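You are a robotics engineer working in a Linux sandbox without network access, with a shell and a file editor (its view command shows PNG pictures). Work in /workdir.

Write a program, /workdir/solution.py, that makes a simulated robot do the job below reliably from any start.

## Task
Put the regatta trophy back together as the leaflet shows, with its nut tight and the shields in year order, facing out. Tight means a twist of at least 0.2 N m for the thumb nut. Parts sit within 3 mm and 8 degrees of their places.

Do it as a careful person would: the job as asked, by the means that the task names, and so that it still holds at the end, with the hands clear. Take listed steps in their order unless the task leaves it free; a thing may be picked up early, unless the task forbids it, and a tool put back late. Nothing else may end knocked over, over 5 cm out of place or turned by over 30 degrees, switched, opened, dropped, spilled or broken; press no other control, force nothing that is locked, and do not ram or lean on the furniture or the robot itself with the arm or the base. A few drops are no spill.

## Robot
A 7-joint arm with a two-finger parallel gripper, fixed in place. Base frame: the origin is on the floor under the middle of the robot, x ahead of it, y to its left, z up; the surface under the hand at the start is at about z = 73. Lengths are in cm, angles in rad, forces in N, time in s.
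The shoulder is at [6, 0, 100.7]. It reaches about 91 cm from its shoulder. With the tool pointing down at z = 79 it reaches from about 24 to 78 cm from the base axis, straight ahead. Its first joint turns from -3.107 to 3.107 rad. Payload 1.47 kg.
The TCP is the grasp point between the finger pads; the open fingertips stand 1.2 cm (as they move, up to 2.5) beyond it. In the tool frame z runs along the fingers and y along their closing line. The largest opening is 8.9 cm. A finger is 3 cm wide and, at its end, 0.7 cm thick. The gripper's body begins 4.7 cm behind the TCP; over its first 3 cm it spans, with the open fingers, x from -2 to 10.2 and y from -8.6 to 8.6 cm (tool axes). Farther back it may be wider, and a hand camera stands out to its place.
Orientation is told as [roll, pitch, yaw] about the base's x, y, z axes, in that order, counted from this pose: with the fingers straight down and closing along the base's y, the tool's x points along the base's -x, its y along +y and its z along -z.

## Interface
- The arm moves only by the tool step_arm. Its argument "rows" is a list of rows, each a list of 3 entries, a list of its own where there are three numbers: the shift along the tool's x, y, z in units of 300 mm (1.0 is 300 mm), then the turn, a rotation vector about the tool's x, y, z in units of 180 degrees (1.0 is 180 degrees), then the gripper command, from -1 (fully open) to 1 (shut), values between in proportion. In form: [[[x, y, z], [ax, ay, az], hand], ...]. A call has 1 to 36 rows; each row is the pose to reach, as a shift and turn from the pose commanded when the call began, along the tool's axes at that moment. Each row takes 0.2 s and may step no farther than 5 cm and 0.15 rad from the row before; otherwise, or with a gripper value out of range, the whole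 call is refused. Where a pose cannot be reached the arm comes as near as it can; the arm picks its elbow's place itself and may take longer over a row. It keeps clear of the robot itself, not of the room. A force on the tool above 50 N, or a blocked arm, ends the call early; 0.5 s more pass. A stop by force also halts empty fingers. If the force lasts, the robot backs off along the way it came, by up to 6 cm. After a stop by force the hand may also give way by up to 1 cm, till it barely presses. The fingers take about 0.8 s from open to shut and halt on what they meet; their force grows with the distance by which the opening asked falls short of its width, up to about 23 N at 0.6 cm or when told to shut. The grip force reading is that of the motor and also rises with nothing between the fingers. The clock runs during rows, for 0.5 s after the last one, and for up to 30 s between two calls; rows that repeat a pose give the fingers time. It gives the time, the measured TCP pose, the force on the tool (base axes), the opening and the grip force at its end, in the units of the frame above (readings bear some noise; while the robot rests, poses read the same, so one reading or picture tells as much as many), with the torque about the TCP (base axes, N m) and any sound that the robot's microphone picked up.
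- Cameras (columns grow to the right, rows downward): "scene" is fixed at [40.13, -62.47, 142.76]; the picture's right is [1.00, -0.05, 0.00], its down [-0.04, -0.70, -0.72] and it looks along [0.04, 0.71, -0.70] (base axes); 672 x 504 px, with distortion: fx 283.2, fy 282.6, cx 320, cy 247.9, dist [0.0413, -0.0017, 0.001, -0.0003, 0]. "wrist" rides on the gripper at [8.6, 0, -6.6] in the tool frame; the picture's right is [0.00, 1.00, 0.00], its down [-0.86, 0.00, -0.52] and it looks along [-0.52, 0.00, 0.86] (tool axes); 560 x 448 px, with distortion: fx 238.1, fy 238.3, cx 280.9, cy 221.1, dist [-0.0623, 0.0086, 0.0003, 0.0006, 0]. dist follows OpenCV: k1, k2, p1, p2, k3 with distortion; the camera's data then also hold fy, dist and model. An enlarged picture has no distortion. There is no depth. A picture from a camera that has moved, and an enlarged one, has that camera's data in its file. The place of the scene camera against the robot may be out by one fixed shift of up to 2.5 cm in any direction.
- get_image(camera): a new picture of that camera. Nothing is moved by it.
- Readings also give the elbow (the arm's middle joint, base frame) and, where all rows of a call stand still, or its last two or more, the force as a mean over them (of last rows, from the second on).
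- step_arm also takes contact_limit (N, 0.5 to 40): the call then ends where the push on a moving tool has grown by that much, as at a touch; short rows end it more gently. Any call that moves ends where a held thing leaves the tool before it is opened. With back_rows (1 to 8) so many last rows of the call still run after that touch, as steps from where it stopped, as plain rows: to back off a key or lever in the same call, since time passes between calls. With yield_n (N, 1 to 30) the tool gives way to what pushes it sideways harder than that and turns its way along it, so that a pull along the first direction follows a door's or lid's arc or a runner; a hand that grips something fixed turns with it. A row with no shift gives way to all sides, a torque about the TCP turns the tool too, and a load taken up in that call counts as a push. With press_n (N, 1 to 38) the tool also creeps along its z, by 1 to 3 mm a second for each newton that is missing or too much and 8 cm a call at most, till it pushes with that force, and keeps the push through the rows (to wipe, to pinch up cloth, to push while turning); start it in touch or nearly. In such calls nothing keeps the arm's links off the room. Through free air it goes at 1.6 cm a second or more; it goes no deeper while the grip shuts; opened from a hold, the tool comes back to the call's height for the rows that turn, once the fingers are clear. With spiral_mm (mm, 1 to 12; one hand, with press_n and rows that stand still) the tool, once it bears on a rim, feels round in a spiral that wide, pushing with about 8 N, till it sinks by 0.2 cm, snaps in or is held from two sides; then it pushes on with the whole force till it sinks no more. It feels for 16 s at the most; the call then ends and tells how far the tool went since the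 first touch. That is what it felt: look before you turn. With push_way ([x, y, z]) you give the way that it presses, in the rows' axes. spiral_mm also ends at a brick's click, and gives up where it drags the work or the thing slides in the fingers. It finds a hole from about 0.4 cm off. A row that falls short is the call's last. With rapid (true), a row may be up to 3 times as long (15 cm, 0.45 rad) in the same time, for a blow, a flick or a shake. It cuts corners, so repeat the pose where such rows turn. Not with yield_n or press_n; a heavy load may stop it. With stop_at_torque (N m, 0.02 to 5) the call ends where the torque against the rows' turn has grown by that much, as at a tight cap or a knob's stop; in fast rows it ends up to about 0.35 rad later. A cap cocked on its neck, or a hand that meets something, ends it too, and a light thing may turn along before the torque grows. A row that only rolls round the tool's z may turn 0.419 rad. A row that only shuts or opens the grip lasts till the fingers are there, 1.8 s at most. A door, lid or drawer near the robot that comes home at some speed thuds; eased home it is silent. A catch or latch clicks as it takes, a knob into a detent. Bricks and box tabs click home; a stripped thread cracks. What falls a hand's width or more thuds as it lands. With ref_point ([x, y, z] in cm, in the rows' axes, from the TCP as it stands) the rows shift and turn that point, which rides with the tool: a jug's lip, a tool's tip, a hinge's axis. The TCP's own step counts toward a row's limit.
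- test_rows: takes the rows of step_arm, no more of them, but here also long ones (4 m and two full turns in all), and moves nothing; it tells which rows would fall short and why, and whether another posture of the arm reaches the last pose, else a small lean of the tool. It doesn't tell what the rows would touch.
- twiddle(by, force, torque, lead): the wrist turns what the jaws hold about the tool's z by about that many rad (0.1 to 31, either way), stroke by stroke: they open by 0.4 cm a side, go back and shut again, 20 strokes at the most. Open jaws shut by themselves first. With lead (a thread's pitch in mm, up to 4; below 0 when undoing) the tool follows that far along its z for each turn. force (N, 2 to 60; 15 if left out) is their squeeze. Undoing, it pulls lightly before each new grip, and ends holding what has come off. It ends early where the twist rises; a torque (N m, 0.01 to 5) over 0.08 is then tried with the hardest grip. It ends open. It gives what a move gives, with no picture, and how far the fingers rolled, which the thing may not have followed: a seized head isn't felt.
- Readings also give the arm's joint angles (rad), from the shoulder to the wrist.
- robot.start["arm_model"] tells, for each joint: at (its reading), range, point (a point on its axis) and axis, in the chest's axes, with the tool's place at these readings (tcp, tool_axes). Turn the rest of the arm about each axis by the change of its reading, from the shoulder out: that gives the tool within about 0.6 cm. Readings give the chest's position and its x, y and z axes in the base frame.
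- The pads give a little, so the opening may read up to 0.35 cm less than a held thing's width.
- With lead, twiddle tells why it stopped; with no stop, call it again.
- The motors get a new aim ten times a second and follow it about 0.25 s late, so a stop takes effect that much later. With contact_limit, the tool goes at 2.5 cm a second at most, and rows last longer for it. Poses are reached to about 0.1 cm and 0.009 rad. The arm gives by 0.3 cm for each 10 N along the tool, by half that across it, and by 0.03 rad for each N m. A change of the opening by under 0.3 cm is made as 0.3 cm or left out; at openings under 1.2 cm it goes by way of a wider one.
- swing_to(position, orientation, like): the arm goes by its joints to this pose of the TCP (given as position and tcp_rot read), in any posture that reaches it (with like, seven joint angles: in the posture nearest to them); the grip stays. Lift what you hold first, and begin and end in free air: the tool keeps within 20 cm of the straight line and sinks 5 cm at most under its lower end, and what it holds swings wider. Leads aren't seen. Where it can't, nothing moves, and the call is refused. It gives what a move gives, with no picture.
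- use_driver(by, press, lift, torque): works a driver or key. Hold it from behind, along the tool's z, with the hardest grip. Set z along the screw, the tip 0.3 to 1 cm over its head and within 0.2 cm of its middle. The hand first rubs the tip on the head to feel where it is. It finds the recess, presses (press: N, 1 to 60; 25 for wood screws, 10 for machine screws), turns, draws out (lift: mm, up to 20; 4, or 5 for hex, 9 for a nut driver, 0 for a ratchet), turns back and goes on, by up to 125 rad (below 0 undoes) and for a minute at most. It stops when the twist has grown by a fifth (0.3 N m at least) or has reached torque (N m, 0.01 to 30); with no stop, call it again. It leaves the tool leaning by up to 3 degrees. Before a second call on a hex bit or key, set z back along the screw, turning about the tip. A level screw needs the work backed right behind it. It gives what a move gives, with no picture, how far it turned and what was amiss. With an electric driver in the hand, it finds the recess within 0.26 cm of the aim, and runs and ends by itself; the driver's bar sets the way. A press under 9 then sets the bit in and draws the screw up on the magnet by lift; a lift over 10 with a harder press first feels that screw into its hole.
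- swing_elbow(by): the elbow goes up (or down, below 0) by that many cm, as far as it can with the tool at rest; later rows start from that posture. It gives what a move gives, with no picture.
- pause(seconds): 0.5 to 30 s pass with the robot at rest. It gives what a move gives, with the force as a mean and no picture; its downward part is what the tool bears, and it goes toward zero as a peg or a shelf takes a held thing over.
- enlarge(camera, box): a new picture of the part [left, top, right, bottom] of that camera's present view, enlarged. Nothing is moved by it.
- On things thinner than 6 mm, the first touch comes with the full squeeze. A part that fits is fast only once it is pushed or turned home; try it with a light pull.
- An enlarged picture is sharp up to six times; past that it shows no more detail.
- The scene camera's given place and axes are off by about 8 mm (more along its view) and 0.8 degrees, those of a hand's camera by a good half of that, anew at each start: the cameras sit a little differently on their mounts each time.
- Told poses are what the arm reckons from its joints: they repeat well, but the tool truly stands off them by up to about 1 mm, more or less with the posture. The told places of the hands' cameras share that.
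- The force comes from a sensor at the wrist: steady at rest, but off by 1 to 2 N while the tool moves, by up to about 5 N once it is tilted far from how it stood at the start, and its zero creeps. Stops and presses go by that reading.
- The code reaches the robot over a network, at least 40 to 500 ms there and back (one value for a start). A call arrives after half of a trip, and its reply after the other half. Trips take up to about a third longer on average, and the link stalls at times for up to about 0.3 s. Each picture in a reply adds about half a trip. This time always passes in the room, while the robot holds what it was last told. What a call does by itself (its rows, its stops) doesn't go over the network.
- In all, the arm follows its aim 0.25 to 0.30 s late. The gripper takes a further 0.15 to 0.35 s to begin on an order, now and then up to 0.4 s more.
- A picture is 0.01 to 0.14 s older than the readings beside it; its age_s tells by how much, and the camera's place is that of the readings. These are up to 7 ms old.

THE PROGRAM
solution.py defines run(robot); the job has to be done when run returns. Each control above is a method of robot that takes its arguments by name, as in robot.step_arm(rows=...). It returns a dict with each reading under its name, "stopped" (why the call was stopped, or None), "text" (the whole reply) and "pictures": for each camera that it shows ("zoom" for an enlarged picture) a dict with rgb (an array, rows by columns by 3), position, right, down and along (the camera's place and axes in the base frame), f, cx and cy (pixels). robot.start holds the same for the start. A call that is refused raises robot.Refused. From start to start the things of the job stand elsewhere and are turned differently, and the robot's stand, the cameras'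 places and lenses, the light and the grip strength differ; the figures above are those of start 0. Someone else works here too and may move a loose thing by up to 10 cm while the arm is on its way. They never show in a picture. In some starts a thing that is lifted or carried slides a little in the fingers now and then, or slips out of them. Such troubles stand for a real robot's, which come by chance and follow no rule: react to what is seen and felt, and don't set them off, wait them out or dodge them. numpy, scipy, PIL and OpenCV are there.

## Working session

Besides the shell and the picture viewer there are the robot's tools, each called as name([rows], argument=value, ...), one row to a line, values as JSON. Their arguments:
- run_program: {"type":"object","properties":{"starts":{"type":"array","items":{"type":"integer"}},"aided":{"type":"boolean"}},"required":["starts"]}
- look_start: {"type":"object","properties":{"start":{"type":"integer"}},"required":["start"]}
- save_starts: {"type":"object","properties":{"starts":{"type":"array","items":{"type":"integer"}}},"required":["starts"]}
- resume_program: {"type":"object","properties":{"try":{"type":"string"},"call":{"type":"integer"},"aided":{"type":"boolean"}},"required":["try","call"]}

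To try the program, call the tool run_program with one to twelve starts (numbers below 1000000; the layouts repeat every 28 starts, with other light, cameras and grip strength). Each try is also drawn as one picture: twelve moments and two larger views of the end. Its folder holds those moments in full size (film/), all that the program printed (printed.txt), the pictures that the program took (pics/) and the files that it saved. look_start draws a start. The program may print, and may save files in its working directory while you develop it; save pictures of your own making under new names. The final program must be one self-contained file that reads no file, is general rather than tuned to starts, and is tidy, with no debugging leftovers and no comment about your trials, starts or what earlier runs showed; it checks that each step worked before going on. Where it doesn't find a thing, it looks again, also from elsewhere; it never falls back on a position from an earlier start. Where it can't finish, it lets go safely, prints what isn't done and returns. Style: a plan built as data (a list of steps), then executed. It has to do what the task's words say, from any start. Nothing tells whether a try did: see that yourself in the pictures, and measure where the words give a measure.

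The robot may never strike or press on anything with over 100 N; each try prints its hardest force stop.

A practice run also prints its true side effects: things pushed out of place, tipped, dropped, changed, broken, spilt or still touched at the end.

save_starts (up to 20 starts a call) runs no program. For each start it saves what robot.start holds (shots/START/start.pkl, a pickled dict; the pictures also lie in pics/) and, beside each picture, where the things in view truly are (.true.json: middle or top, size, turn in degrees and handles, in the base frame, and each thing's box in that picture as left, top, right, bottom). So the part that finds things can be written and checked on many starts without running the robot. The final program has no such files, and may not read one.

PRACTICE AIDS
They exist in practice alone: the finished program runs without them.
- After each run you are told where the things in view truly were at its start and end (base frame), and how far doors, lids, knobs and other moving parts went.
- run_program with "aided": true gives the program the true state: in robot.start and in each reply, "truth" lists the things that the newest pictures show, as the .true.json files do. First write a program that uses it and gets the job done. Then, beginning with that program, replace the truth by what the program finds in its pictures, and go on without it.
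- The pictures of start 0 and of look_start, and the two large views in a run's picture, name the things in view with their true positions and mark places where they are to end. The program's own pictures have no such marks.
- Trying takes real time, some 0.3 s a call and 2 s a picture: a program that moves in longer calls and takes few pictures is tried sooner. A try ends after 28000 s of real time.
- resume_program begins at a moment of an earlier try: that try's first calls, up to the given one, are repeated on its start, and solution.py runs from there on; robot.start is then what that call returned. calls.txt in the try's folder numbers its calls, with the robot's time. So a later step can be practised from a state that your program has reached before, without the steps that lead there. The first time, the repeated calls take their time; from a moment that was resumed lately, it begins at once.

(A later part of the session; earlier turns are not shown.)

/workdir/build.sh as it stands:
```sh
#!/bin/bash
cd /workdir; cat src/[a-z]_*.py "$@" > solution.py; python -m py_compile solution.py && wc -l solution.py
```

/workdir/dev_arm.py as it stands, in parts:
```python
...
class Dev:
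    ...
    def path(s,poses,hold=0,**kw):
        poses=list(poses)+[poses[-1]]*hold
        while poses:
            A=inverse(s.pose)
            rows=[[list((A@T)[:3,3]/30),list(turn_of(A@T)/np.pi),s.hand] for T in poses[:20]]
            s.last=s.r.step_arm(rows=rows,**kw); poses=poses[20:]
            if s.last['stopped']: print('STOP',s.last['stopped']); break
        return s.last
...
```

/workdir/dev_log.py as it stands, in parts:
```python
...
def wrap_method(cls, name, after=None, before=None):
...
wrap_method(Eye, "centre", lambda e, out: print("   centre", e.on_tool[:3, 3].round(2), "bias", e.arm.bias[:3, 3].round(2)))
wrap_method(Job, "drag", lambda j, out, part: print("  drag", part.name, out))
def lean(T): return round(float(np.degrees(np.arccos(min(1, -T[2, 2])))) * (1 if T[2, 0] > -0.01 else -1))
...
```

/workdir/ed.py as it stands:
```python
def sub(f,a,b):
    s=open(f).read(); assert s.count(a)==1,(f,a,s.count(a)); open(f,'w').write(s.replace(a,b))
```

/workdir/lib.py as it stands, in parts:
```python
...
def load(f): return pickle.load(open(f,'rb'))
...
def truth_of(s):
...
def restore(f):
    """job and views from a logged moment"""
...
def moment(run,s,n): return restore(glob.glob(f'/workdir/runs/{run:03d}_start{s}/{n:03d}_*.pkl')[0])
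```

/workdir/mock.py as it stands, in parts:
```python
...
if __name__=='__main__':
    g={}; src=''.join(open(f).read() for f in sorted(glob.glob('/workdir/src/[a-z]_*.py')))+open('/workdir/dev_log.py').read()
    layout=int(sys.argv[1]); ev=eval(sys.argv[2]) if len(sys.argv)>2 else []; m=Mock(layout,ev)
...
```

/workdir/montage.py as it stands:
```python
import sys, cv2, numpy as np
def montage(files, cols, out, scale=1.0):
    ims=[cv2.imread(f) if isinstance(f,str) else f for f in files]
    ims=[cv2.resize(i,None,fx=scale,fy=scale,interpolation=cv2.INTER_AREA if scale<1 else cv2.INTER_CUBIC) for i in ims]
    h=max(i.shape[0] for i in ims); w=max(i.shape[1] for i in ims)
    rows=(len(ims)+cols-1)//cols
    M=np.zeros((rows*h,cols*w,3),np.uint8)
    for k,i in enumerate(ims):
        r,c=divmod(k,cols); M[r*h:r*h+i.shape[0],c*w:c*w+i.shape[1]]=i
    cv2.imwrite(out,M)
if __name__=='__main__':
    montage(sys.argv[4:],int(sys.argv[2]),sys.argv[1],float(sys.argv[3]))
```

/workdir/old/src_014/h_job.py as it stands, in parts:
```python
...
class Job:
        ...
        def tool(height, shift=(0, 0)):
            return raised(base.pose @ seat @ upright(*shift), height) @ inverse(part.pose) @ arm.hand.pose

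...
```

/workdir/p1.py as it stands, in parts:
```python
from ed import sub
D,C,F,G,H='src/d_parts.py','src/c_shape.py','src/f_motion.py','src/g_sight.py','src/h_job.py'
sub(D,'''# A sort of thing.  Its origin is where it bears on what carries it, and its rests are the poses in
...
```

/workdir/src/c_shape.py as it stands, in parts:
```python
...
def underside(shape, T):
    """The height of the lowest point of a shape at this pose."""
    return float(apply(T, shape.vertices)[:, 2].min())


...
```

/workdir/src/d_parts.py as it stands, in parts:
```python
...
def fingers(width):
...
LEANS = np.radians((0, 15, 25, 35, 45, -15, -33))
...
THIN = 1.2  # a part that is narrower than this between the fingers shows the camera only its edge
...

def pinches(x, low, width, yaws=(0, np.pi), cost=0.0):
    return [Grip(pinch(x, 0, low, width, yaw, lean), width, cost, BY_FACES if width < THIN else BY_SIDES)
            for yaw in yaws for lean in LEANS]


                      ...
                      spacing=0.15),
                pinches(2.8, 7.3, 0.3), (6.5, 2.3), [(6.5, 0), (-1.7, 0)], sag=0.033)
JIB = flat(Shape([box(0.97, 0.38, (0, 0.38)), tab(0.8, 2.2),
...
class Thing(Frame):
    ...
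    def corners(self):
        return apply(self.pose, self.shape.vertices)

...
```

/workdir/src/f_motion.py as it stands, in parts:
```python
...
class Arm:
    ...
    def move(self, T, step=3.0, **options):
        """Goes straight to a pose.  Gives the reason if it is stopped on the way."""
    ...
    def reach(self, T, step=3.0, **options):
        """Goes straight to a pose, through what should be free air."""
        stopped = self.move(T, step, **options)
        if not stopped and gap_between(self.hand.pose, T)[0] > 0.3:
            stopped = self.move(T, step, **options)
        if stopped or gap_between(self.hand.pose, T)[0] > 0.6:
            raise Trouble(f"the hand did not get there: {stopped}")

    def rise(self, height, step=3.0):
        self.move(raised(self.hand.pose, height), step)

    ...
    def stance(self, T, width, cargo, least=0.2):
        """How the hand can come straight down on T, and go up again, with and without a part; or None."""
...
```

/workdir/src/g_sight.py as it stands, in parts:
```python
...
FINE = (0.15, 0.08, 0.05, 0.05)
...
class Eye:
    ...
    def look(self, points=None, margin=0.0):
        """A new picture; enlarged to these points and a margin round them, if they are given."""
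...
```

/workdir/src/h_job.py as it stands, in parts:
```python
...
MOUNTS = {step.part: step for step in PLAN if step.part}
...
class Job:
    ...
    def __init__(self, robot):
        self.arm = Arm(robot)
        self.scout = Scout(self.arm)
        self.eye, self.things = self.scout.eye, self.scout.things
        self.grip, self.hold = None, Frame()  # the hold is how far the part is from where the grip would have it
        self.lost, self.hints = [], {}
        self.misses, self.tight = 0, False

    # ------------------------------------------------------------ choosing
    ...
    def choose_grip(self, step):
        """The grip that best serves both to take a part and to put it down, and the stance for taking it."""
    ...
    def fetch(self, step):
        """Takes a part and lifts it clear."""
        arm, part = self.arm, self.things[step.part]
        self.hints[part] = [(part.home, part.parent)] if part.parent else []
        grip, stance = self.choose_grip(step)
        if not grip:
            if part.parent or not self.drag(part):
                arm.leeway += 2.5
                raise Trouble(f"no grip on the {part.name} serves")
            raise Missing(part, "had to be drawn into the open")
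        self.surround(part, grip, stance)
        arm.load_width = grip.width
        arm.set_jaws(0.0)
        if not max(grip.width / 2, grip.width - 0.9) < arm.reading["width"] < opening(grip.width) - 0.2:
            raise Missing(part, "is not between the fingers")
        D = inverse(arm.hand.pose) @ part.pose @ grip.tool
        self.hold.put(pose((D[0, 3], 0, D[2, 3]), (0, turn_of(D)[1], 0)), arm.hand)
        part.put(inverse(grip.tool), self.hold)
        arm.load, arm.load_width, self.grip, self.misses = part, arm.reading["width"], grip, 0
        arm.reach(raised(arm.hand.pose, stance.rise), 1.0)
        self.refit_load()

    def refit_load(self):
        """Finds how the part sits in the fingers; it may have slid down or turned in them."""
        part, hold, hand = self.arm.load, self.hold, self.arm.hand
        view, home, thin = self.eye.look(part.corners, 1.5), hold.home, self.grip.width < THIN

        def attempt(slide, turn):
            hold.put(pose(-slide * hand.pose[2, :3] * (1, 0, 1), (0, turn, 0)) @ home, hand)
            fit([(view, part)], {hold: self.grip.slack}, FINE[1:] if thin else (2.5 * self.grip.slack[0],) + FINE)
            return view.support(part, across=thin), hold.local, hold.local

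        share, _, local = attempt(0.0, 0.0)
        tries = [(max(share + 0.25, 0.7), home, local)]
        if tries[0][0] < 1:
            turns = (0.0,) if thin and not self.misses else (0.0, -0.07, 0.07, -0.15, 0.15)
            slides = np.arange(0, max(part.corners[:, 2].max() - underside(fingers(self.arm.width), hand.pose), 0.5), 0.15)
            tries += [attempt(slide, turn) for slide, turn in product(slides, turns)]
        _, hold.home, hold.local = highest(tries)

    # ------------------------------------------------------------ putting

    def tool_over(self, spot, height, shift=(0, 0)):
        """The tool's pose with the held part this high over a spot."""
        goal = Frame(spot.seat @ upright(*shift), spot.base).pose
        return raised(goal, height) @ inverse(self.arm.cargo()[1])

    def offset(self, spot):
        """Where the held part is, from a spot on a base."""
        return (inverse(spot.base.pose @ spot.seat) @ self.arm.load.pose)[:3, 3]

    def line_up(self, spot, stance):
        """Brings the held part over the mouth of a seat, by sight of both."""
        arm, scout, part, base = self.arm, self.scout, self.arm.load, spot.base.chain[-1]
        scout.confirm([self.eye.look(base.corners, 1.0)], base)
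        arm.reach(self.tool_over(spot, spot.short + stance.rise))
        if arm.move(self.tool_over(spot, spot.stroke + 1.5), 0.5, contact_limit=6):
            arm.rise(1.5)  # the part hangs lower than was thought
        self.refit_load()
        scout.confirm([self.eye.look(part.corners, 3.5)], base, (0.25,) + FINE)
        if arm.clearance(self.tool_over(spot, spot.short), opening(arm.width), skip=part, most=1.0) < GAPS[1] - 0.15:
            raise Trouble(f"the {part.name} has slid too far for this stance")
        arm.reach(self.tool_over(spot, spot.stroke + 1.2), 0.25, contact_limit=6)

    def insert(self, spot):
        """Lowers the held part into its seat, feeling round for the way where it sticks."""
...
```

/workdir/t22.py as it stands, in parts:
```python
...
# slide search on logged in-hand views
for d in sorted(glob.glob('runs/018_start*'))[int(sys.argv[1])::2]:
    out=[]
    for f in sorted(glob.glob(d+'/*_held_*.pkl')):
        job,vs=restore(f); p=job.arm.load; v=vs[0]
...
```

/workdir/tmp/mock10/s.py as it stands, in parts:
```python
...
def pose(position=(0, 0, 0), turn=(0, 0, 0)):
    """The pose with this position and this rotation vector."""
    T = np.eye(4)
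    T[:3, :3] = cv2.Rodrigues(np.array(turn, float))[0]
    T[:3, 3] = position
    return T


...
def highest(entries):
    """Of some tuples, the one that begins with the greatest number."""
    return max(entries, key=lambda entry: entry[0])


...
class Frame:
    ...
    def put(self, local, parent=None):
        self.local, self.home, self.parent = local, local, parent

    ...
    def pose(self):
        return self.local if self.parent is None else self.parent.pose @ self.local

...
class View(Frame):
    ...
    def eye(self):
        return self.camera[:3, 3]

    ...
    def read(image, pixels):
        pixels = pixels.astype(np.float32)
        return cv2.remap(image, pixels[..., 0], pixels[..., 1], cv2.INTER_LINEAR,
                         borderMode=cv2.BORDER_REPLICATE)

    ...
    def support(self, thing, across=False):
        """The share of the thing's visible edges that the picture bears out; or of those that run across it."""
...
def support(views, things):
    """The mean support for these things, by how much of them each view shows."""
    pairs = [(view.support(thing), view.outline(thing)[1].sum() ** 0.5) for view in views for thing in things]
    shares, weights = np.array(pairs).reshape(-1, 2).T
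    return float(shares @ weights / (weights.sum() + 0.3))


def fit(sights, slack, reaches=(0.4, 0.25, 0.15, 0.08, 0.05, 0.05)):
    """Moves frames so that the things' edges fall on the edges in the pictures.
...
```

```bash
cd /workdir && cat > t24.py <<'E'
from lib import *
rows=[]
for d in sorted(glob.glob('runs/018_start*'))[int(sys.argv[1])::2]:
    for f in sorted(glob.glob(d+'/*_held_*.pkl')):
        job,vs=restore(f); p=job.arm.load; v=vs[0]
        if not p or job.grip.width>=THIN: continue
        hold,hand=job.hold,job.arm.hand
        offs=[np.array(x["centre"]) - p.middle for x in v.truth or [] if p.name.split()[-1] in x["name"] or p.name in x["name"]]
        if not offs: continue
        off=min(offs,key=np.linalg.norm)
        down=-hand.pose[2,:3]*(1,0,1); base=pose(-off[2]*down*(abs(off[2])>0.25))@hold.local
        top=p.corners[:,2].max()+off[2]-underside(fingers(job.arm.width),hand.pose)
        S=np.arange(-24,41)*0.15; out=[]
        for sl in S:
            if sl>top+0.1: out.append((0,0)); continue
            hold.put(pose(sl*down)@base,hand); fit([(v,p)],{hold:job.grip.slack},FINE[1:]); out.append((v.support(p,True),v.support(p)))
        rows.append((f,p.name,np.array(out)))
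pickle.dump(rows,open(f'tmp/land{sys.argv[1]}.pkl','wb'))
E
(python t24.py 0 & python t24.py 1; wait); cat > t25.py <<'E'
from lib import *
rows=load('tmp/land0.pkl')+load('tmp/land1.pkl')
for name,rule in {'old':lambda a,t:(a,max(a[0]+0.25,0.7)),'a.25':lambda a,t:(a,a[0]+0.25),'sum.3':lambda a,t:(a+t,a[0]+t[0]+0.3),'sum.35':lambda a,t:(a+t,a[0]+t[0]+0.35),'sum.4':lambda a,t:(a+t,a[0]+t[0]+0.4),'sum.25':lambda a,t:(a+t,a[0]+t[0]+0.25),'2t.4':lambda a,t:(a+2*t,a[0]+2*t[0]+0.4),'2t.3':lambda a,t:(a+2*t,a[0]+2*t[0]+0.3)}.items():
    print(name)
    for kind,ks in (('shield',(0,3,5,8)),('rudder',(0,3,5,8)),('mainsail',(0,3,5,8,12,19)),('jib',(0,3,5,8,12))):
        out=[]
        for k in ks:
            errs=[]
            for f,n,L in rows:
                if kind in n:
                    sc,th=rule(L[24-k:,0],L[24-k:,1]); i=sc.argmax() if sc.max()>th else 0; errs.append((i-k)*0.15)
            errs=np.array(errs); out.append(f'{k*0.15:.2f}: ok{(abs(errs)<0.35).sum()} under{(errs<-0.35).sum()} over{(errs>0.35).sum()}')
        print('   ',kind,' | '.join(out))
E
python t25.py; python - <<'E'
import sys; sys.path.insert(0,'/workdir')
from lib import *
for n in ('rudder','jib sail','mainsail','year shield'):
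    print(n,sorted({t['tilt'] for s in range(28) for t in truth_of(s)[1].get(n,[])}))
E
```

```text
old
    shield 0.00: ok120 under0 over0 | 0.45: ok97 under23 over0 | 0.75: ok98 under22 over0 | 1.20: ok108 under12 over0
    rudder 0.00: ok22 under0 over0 | 0.45: ok19 under3 over0 | 0.75: ok19 under3 over0 | 1.20: ok18 under4 over0
    mainsail 0.00: ok23 under0 over0 | 0.45: ok1 under22 over0 | 0.75: ok1 under22 over0 | 1.20: ok1 under22 over0 | 1.80: ok1 under22 over0 | 2.85: ok1 under22 over0
    jib 0.00: ok20 under0 over0 | 0.45: ok13 under7 over0 | 0.75: ok17 under3 over0 | 1.20: ok17 under3 over0 | 1.80: ok16 under4 over0
a.25
    shield 0.00: ok120 under0 over0 | 0.45: ok99 under21 over0 | 0.75: ok100 under20 over0 | 1.20: ok110 under10 over0
    rudder 0.00: ok22 under0 over0 | 0.45: ok20 under2 over0 | 0.75: ok21 under1 over0 | 1.20: ok20 under2 over0
    mainsail 0.00: ok22 under0 over1 | 0.45: ok5 under13 over5 | 0.75: ok7 under13 over3 | 1.20: ok3 under18 over2 | 1.80: ok3 under15 over5 | 2.85: ok6 under15 over2
    jib 0.00: ok20 under0 over0 | 0.45: ok13 under7 over0 | 0.75: ok17 under3 over0 | 1.20: ok18 under2 over0 | 1.80: ok17 under3 over0
sum.3
    shield 0.00: ok120 under0 over0 | 0.45: ok99 under21 over0 | 0.75: ok110 under10 over0 | 1.20: ok117 under3 over0
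    rudder 0.00: ok22 under0 over0 | 0.45: ok21 under1 over0 | 0.75: ok22 under0 over0 | 1.20: ok22 under0 over0
    mainsail 0.00: ok23 under0 over0 | 0.45: ok5 under14 over4 | 0.75: ok7 under12 over4 | 1.20: ok4 under16 over3 | 1.80: ok6 under13 over4 | 2.85: ok7 under12 over4
    jib 0.00: ok20 under0 over0 | 0.45: ok12 under8 over0 | 0.75: ok17 under3 over0 | 1.20: ok18 under2 over0 | 1.80: ok17 under3 over0
sum.35
    shield 0.00: ok120 under0 over0 | 0.45: ok93 under27 over0 | 0.75: ok100 under20 over0 | 1.20: ok112 under8 over0
    rudder 0.00: ok22 under0 over0 | 0.45: ok20 under2 over0 | 0.75: ok21 under1 over0 | 1.20: ok22 under0 over0
    mainsail 0.00: ok23 under0 over0 | 0.45: ok3 under17 over3 | 0.75: ok5 under15 over3 | 1.20: ok3 under18 over2 | 1.80: ok4 under15 over4 | 2.85: ok7 under13 over3
    jib 0.00: ok20 under0 over0 | 0.45: ok11 under9 over0 | 0.75: ok16 under4 over0 | 1.20: ok18 under2 over0 | 1.80: ok17 under3 over0
sum.4
    shield 0.00: ok120 under0 over0 | 0.45: ok90 under30 over0 | 0.75: ok96 under24 over0 | 1.20: ok104 under16 over0
    rudder 0.00: ok22 under0 over0 | 0.45: ok18 under4 over0 | 0.75: ok21 under1 over0 | 1.20: ok20 under2 over0
    mainsail 0.00: ok23 under0 over0 | 0.45: ok2 under19 over2 | 0.75: ok3 under18 over2 | 1.20: ok1 under21 over1 | 1.80: ok4 under15 over4 | 2.85: ok5 under16 over2
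    jib 0.00: ok20 under0 over0 | 0.45: ok11 under9 over0 | 0.75: ok15 under5 over0 | 1.20: ok17 under3 over0 | 1.80: ok17 under3 over0
sum.25
    shield 0.00: ok120 under0 over0 | 0.45: ok106 under14 over0 | 0.75: ok114 under6 over0 | 1.20: ok119 under1 over0
    rudder 0.00: ok22 under0 over0 | 0.45: ok21 under1 over0 | 0.75: ok22 under0 over0 | 1.20: ok22 under0 over0
    mainsail 0.00: ok23 under0 over0 | 0.45: ok7 under12 over4 | 0.75: ok7 under12 over4 | 1.20: ok6 under13 over4 | 1.80: ok8 under11 over4 | 2.85: ok9 under10 over4
    jib 0.00: ok20 under0 over0 | 0.45: ok13 under7 over0 | 0.75: ok18 under2 over0 | 1.20: ok18 under2 over0 | 1.80: ok17 under3 over0
2t.4
    shield 0.00: ok120 under0 over0 | 0.45: ok91 under27 over2 | 0.75: ok103 under15 over2 | 1.20: ok111 under7 over2
    rudder 0.00: ok22 under0 over0 | 0.45: ok21 under1 over0 | 0.75: ok22 under0 over0 | 1.20: ok22 under0 over0
    mainsail 0.00: ok23 under0 over0 | 0.45: ok3 under17 over3 | 0.75: ok5 under15 over3 | 1.20: ok4 under15 over4 | 1.80: ok7 under12 over4 | 2.85: ok9 under10 over4
    jib 0.00: ok20 under0 over0 | 0.45: ok11 under9 over0 | 0.75: ok15 under5 over0 | 1.20: ok18 under2 over0 | 1.80: ok17 under3 over0
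2t.3
    shield 0.00: ok120 under0 over0 | 0.45: ok103 under15 over2 | 0.75: ok113 under5 over2 | 1.20: ok116 under2 over2
    rudder 0.00: ok22 under0 over0 | 0.45: ok21 under1 over0 | 0.75: ok22 under0 over0 | 1.20: ok22 under0 over0
    mainsail 0.00: ok23 under0 over0 | 0.45: ok7 under12 over4 | 0.75: ok7 under12 over4 | 1.20: ok6 under13 over4 | 1.80: ok10 under9 over4 | 2.85: ok12 under7 over4
    jib 0.00: ok20 under0 over0 | 0.45: ok13 under7 over0 | 0.75: ok18 under2 over0 | 1.20: ok18 under2 over0 | 1.80: ok17 under2 over1
rudder [0]
jib sail [0]
mainsail [2]
year shield [0]
```

```bash
cd /workdir && sed -e 's/job.grip.width>=THIN/job.grip.width<THIN/; s/FINE\[1:\])/(2.5*job.grip.slack[0],)+FINE)/; s/land{/lanr{/; s/np.arange(-24,41)\*0.15; out=\[\]/np.arange(-24,41)*0.15; out=[]/; s/if sl>top+0.1:/if sl>top+0.1 or sl<-0.8:/' t24.py > t26.py; (python t26.py 0 & python t26.py 1; wait); sed -e 's/land/lanr/g' -e "s/for kind,ks in .*/for kind,ks in [(n,(0,3,5)) for n in ('tier','bell','column','disc','hull','nut')]:/" -e "s/'old':lambda a,t:(a,max(a\[0\]+0.25,0.7))/'old':lambda a,t:(t,max(t[0]+0.25,0.7))/" t25.py > t27.py; python t27.py | awk '/^[a-z0-9]/{p=($1=="old"||$1=="sum.25"||$1=="sum.3")} p'
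```

```text
old
    tier 0.00: ok28 under0 over0 | 0.45: ok0 under28 over0 | 0.75: ok10 under18 over0
    bell 0.00: ok23 under0 over0 | 0.45: ok0 under23 over0 | 0.75: ok4 under18 over1
    column 0.00: ok22 under0 over0 | 0.45: ok1 under21 over0 | 0.75: ok22 under0 over0
    disc 0.00: ok22 under0 over0 | 0.45: ok10 under12 over0 | 0.75: ok22 under0 over0
    hull 0.00: ok22 under0 over0 | 0.45: ok1 under21 over0 | 0.75: ok22 under0 over0
    nut 0.00: ok24 under0 over0 | 0.45: ok19 under5 over0 | 0.75: ok24 under0 over0
sum.3
    tier 0.00: ok28 under0 over0 | 0.45: ok3 under25 over0 | 0.75: ok20 under8 over0
    bell 0.00: ok23 under0 over0 | 0.45: ok0 under23 over0 | 0.75: ok3 under17 over3
    column 0.00: ok22 under0 over0 | 0.45: ok2 under20 over0 | 0.75: ok22 under0 over0
    disc 0.00: ok22 under0 over0 | 0.45: ok11 under11 over0 | 0.75: ok22 under0 over0
    hull 0.00: ok22 under0 over0 | 0.45: ok19 under3 over0 | 0.75: ok22 under0 over0
    nut 0.00: ok24 under0 over0 | 0.45: ok19 under5 over0 | 0.75: ok24 under0 over0
sum.25
    tier 0.00: ok28 under0 over0 | 0.45: ok3 under25 over0 | 0.75: ok21 under7 over0
    bell 0.00: ok23 under0 over0 | 0.45: ok0 under23 over0 | 0.75: ok3 under17 over3
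    column 0.00: ok22 under0 over0 | 0.45: ok2 under20 over0 | 0.75: ok22 under0 over0
    disc 0.00: ok22 under0 over0 | 0.45: ok12 under10 over0 | 0.75: ok22 under0 over0
    hull 0.00: ok22 under0 over0 | 0.45: ok22 under0 over0 | 0.75: ok22 under0 over0
    nut 0.00: ok24 under0 over0 | 0.45: ok19 under5 over0 | 0.75: ok24 under0 over0
```

```bash
cd /workdir && cat > p2.py <<'E'
from ed import sub
D,C,F,G,H='src/d_parts.py','src/c_shape.py','src/f_motion.py','src/g_sight.py','src/h_job.py'
s=open(H).read()
a=s.index('    def refit_load(self):'); b=s.index('    # ------------------------------------------------------------ putting')
s=s[:a]+'''    def slipped(self, hold, depth, turn=0.0):
        """A hold in which the part has slid down and turned between the fingers."""
        return pose(-depth * self.arm.hand.pose[2, :3] * (1, 0, 1), (0, turn, 0)) @ hold

    def refit_load(self):
        """Finds how the part sits in the fingers; it may have slid down or turned in them."""
        arm, part, hold = self.arm, self.arm.load, self.hold
        view, home, thin = self.eye.look(part.corners, 1.5), hold.home, self.grip.width < THIN
        overlap = part.corners[:, 2].max() - underside(fingers(arm.width), arm.hand.pose)

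        def attempt(depth, turn):
            hold.put(self.slipped(home, depth, turn), arm.hand)
            fit([(view, part)], {hold: self.grip.slack}, FINE[1:] if thin else (2.5 * self.grip.slack[0],) + FINE)
            return view.support(part) + view.support(part, across=True), hold.local, hold.local

        share, _, local = attempt(0.0, 0.0)
        tries = [(share + 0.27, home, local)]
        if share < 1.65:
            turns = (0.0,) if thin and not self.misses else (0.0, -0.07, 0.07, -0.15, 0.15)
            tries += [attempt(depth, turn) for depth, turn in product(np.arange(0, overlap, 0.15), turns)]
        _, hold.home, hold.local = highest(tries)
        self.unsure |= hold.home is not home

'''+s[b:]
open(H,'w').write(s)
sub(H,'''        self.misses, self.tight = 0, False
''','''        self.misses, self.unsure = 0, False  # of the held part: tries to seat it, and whether it may have slid
        self.tight = False
''')
sub(H,'''        arm.load, arm.load_width, self.grip, self.misses = part, arm.reading["width"], grip, 0
''','''        arm.load, arm.load_width = part, arm.reading["width"]
        self.grip, self.misses, self.unsure = grip, 0, False
''')
sub(H,'''    def line_up(self, spot, stance):''','''    def sound(self, spot, rise):
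        """Measures how low the held part hangs, by touching down beside the slot."""
        arm, beside = self.arm, (0, 0.7)
        arm.reach(self.tool_over(spot, rise), 1.0)
        arm.reach(self.tool_over(spot, rise, beside))
        arm.move(self.tool_over(spot, spot.stroke - 3, beside), 0.2, contact_limit=3)
        self.hold.put(self.slipped(self.hold.local, self.offset(spot)[2] - spot.stroke), arm.hand)
        arm.rise(1.2)

    def line_up(self, spot, stance):''')
sub(H,'''            arm.rise(1.5)  # the part hangs lower than was thought
''','''            self.unsure = True
            arm.rise(1.5)
''')
sub(H,'''(0.25,) + FINE)
        if arm.clearance''','''(0.25,) + FINE)
        if self.grip.width < THIN and (self.unsure or self.misses):
            self.sound(spot, spot.short + stance.rise)
        if arm.clearance''')
sub(D,'''def pinches(x, low, width, yaws=(0, np.pi), cost=0.0):''','''def pinches(x, low, width, yaws=(0, np.pi), cost=0.0, leans=LEANS):''')
sub(D,'for yaw in yaws for lean in LEANS]','for yaw in yaws for lean in leans]')
sub(D,'''pinches(2.8, 7.3, 0.3), (6.5, 2.3), [(6.5, 0), (-1.7, 0)], sag=0.033)''','''pinches(2.2, 7.3, 0.3, leans=LEANS[:1]) + pinches(2.8, 7.3, 0.3, leans=LEANS[1:]),
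                (6.5, 2.3), [(6.5, 0), (-1.7, 0)], sag=0.033)''')
sub('dev_log.py','wrap_method(Job, "drag"','wrap_method(Job, "sound", lambda j, out, *a: print("   sounded", j.hold.local[:3, 3].round(2)))\nwrap_method(Job, "drag"')
E
python p2.py && cat > t28.py <<'E'
from t9 import *
job,views=moment(18,3,61); step=MOUNTS['bell foot']
for lee in (0,2.5,5,7.5):
    job.arm.leeway=lee; t0=time.time(); g,st=job.choose_grip(step)
    print(lee, g and (st.rise, st.cost, st.tool[:3,2].round(2), st.angles), round(time.time()-t0,1))
E
python t28.py; (python t7.py 0 > tmp/a.txt & python t7.py 1 > tmp/b.txt; wait; sort -n tmp/a.txt tmp/b.txt | cut -c1-260)
```

```text
0 None 0.7
2.5 (np.float64(9.0), np.float64(0.6381706651643491), array([ 0.42,  0.39, -0.82]), array([ 1.498,  0.708,  0.   ,  1.537, -0.802,  0.576,  1.368])) 4.3
5 (np.float64(9.0), np.float64(0.6381706651643491), array([ 0.42,  0.39, -0.82]), array([ 1.498,  0.708,  0.   ,  1.537, -0.802,  0.576,  1.368])) 5.3
7.5 (np.float64(9.0), np.float64(0.6381706651643491), array([ 0.42,  0.39, -0.82]), array([ 1.498,  0.708,  0.   ,  1.537, -0.802,  0.576,  1.368])) 5.2
0  blu 0.7/0.8 whi 0.0/0.0 red 0.0/0.0 yel 0.0/0.0 gre 0.0/0.0 rou 0.6/1.1 bel 0.6/1.1 col 0.3/0.3 sea 0.0/0.0 hul 0.0/0.0 thu 0.0/0.1 rud 0.3/0.3 mai 0.1/0.0 jib 0.0/0.4 29
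1  blu 0.7/0.7 whi 0.0/0.0 red 0.0/0.0 yel 0.0/0.0 gre 0.0/0.0 rou 0.6/1.1 bel 0.7/1.1 col 0.3/0.3 sea 0.0/0.0 hul 0.0/0.0 thu 0.1/0.1 rud 0.3/0.3 mai 0.3/0.3 jib 0.6/1.3 28
2  blu 0.7/0.7 whi 0.0/0.0 red 0.0/0.0 yel 0.0/0.0 gre 0.0/0.0 rou 0.7/1.1 bel 0.6/1.1 col 0.3/0.3 sea 0.0/0.0 hul 0.0/0.0 thu 0.0/0.1 rud 0.3/0.3 mai 0.1/0.0 jib 0.0/0.4 25
3  blu 0.7/0.8 whi 0.0/0.0 red 0.0/0.0 yel 0.0/0.0 gre 0.0/0.0 rou 0.6/1.1 bel 0.6/1.1 col 0.3/0.3 sea 0.0/0.0 hul 0.0/0.0 thu 0.1/0.1 rud 0.3/0.3 mai 0.1/0.0 jib 0.0/0.4 25
4  blu 0.8/1.1 whi 0.0/0.0 red 0.0/0.0 yel 0.0/0.0 gre 0.3/0.3 rou 0.7/1.1 bel 0.6/1.1 col 0.3/0.3 sea 0.0/0.0 hul 0.0/0.0 thu 0.0/0.1 rud 0.3/0.3 mai 0.1/0.0 jib 0.0/0.4 27
5  blu 0.7/0.8 whi 0.0/0.0 red 0.0/0.0 yel 0.0/0.0 gre 0.0/0.0 rou 0.6/1.1 bel 0.6/1.1 col 0.3/0.3 sea 0.0/0.0 hul 0.0/0.0 thu 0.0/0.1 rud 0.3/0.3 mai 0.1/0.0 jib 0.0/0.4 24
6  blu 0.7/0.7 whi 0.0/0.0 red 0.0/0.0 yel 0.0/0.0 gre 0.0/0.0 rou 0.6/1.1 bel 0.6/1.1 col 0.3/0.3 sea 0.0/0.0 hul 0.0/0.0 thu 0.0/0.1 rud 0.3/0.3 mai 0.1/0.0 jib 0.0/0.4 24
7  blu 0.7/0.8 whi 0.0/0.0 red 0.0/0.0 yel 0.0/0.0 gre 0.0/0.0 rou 0.6/1.1 bel 0.6/1.1 col 0.3/0.3 sea 0.0/0.0 hul 0.0/0.0 thu 0.0/0.1 rud 0.3/0.3 mai 0.1/0.0 jib 0.0/0.4 26
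8  blu 0.7/0.7 whi 0.0/0.0 red 0.0/0.0 yel 0.0/0.0 gre 0.0/0.0 rou 0.7/1.1 bel 0.6/1.1 col 0.3/0.3 sea 0.0/0.0 hul 0.1/0.0 thu 0.0/0.1 rud 0.8/0.6 mai 0.2/0.3 jib 0.6/0.6 23
9  blu 0.7/0.7 whi 0.0/0.0 red 0.0/0.0 yel 0.0/0.0 gre 0.0/0.0 rou 0.6/1.1 bel 0.7/1.1 col 0.3/0.3 sea 0.3/0.3 hul 0.0/0.0 thu 0.0/0.1 rud 0.3/0.3 mai 0.1/0.0 jib 0.0/0.4 28
10  blu 0.6/0.7 whi 0.0/0.0 red 0.0/0.0 yel 0.0/0.0 gre 0.0/0.0 rou 0.7/1.1 bel 0.6/1.1 col 0.3/0.3 sea 0.0/0.0 hul 0.1/0.0 thu 0.0/0.1 rud 0.9/0.7 mai 0.2/0.3 jib 0.8/1.7 24
11  blu 0.7/0.8 whi 0.0/0.0 red 0.0/0.0 yel 0.0/0.0 gre 0.0/0.0 rou 0.7/1.1 bel 0.6/1.1 col 0.3/0.3 sea 0.0/0.0 hul 0.0/0.0 thu 0.3/0.1 rud 0.3/0.3 mai 0.1/0.0 jib 0.0/0.4 30
12  blu 0.7/0.7 whi 0.0/0.0 red 0.0/0.0 yel 0.0/0.0 gre 0.0/0.0 rou 0.6/1.1 bel 0.6/1.1 col 0.3/0.3 sea 0.0/0.0 hul 0.0/0.0 thu 0.5/0.5 TIER1 rud 0.3/0.4 mai 0.1/0.0 jib 0.0/0.4 28
13  blu 0.7/0.8 whi 0.0/0.0 red 0.0/0.0 yel 0.0/0.0 gre 0.0/0.0 rou 0.6/1.1 bel 0.8/1.2 col 0.3/0.3 sea 0.0/0.0 hul 0.0/0.0 thu 0.0/0.1 rud 0.3/0.3 mai 0.1/0.0 jib 0.0/0.4 25
14  blu 0.7/0.8 whi 0.0/0.0 red 0.0/0.0 yel 0.0/0.0 gre 0.0/0.0 rou 0.7/1.1 bel 0.6/1.1 col 0.3/0.3 sea 0.0/0.0 hul 0.0/0.0 thu 0.0/0.1 rud 0.3/0.3 mai 0.1/0.0 jib 0.0/0.4 28
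15  blu 0.7/0.8 whi 0.0/0.0 red 0.0/0.0 yel 0.0/0.0 gre 0.0/0.0 rou 0.6/1.1 bel 0.7/1.1 col 0.3/0.3 sea 0.1/0.0 hul 0.0/0.0 thu 0.1/0.1 rud 0.3/0.3 mai 0.1/0.0 jib 0.0/0.4 32
16  blu 0.7/0.8 whi 0.0/0.0 red 0.0/0.0 yel 0.0/0.0 gre 0.0/0.0 rou 0.6/1.1 bel 0.6/1.1 col 0.3/0.3 sea 0.0/0.0 hul 0.0/0.0 thu 0.0/0.1 rud 0.3/0.3 mai 0.1/0.0 jib 0.0/0.4 25
17  blu 0.7/0.7 whi 0.0/0.0 red 0.0/0.0 yel 0.0/0.0 gre 0.0/0.0 rou 0.6/1.1 bel 0.7/1.1 col 0.3/0.3 sea 0.0/0.0 hul 0.0/0.0 thu 0.3/0.3 TIER1 rud 0.3/0.3 mai 0.1/0.0 jib 0.3/0.8 31
18  blu 0.7/0.7 whi 0.0/0.0 red 0.0/0.0 yel 0.0/0.3 gre 0.3/0.3 rou 0.6/1.1 bel 0.6/1.1 col 0.3/0.3 sea 0.3/0.3 hul 0.0/0.0 thu 0.0/0.1 rud 0.3/0.3 mai 0.1/0.5 jib 0.3/0.3 27
19  blu 0.7/0.7 whi 0.0/0.0 red 0.0/0.0 yel 0.0/0.0 gre 0.0/0.0 rou 0.6/1.1 bel 0.6/1.1 col 0.3/0.3 sea 0.5/0.5 hul 0.0/0.0 thu 0.0/0.1 rud 0.3/0.3 mai 0.1/0.0 jib 0.0/0.4 26
20  blu 0.7/0.7 whi 0.0/0.0 red 0.0/0.0 yel 0.0/0.0 gre 0.0/0.0 rou 0.6/1.1 bel 0.6/1.1 col 0.3/0.3 sea 0.0/0.0 hul 0.0/0.0 thu 0.0/0.1 rud 0.3/0.3 mai 0.1/0.0 jib 0.0/0.4 24
21  blu 0.7/0.7 whi 0.0/0.0 red 0.0/0.0 yel 0.0/0.0 gre 0.0/0.0 rou 0.6/1.1 bel 0.6/1.1 col 0.3/0.3 sea 0.0/0.0 hul 0.0/0.0 thu 0.0/0.1 rud 0.3/0.3 mai 0.1/0.0 jib 0.0/0.4 26
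22  blu 0.7/0.7 whi 0.0/0.0 red 0.0/0.0 yel 0.0/0.0 gre 0.0/0.0 rou 0.7/1.1 bel 0.7/1.1 col 0.3/0.3 sea 0.0/0.0 hul 0.5/0.5 thu 0.0/0.1 rud 0.3/0.3 mai 0.1/0.0 jib 0.0/0.5 28
23  blu 0.7/1.2 whi 0.1/0.0 red 0.0/0.0 yel 0.0/0.0 gre 0.0/0.0 rou 0.7/1.1 bel 0.6/1.1 col 0.3/0.3 sea 0.0/0.0 hul 0.1/0.0 thu 0.0/0.1 rud 0.3/0.3 mai 0.1/0.0 jib 0.0/0.4 28
24  blu 0.7/0.7 whi 0.0/0.0 red 0.0/0.0 yel 0.0/0.0 gre 0.0/0.0 rou 0.6/1.1 bel 0.6/1.1 col 0.3/0.3 sea 0.0/0.0 hul 0.0/0.0 thu 0.3/0.3 TIER1 rud 0.3/0.3 mai 0.1/0.0 jib 0.0/0.4 29
25  blu 0.7/0.7 whi 0.0/0.0 red 0.0/0.0 yel 0.0/0.0 gre 0.0/0.0 rou 0.6/1.1 bel 0.6/1.1 col 0.3/0.3 sea 0.0/0.0 hul 0.0/0.0 thu 0.3/0.3 TIER1 rud 0.3/0.3 mai 0.1/0.0 jib 0.0/0.4 29
26  blu 0.7/0.7 whi 0.0/0.0 red 0.0/0.0 yel 0.0/0.0 gre 0.0/0.0 rou 0.7/1.1 bel 0.7/1.1 col 0.5/0.5 sea 0.0/0.0 hul 0.0/0.0 thu 0.3/0.3 TIER1 rud 0.3/0.3 mai 0.1/0.0 jib 0.0/0.4 35
27  blu 0.7/0.8 whi 0.0/0.0 red 0.0/0.0 yel 0.0/0.0 gre 0.0/0.0 rou 0.6/1.1 bel 0.6/1.1 col 0.3/0.3 sea 0.0/0.0 hul 0.0/0.0 thu 0.0/0.1 rud 0.3/0.3 mai 0.1/0.0 jib 0.3/0.3 25
```

```bash
cd /workdir && ./build.sh dev_log.py && timeout 500 python mock.py 3 | tail -4 | cut -c1-200
```

```text
1864 solution.py
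   face [ 4.2 -4.5  3.4] [(0.75, -1, [0.37, -1.66])]
   face [ 8.4 -4.5  3.4] [(0.49, -1, [-0.27, -0.76])]
END c 479 t 337 cpu 118
                                                                                                                                                                                                        
```

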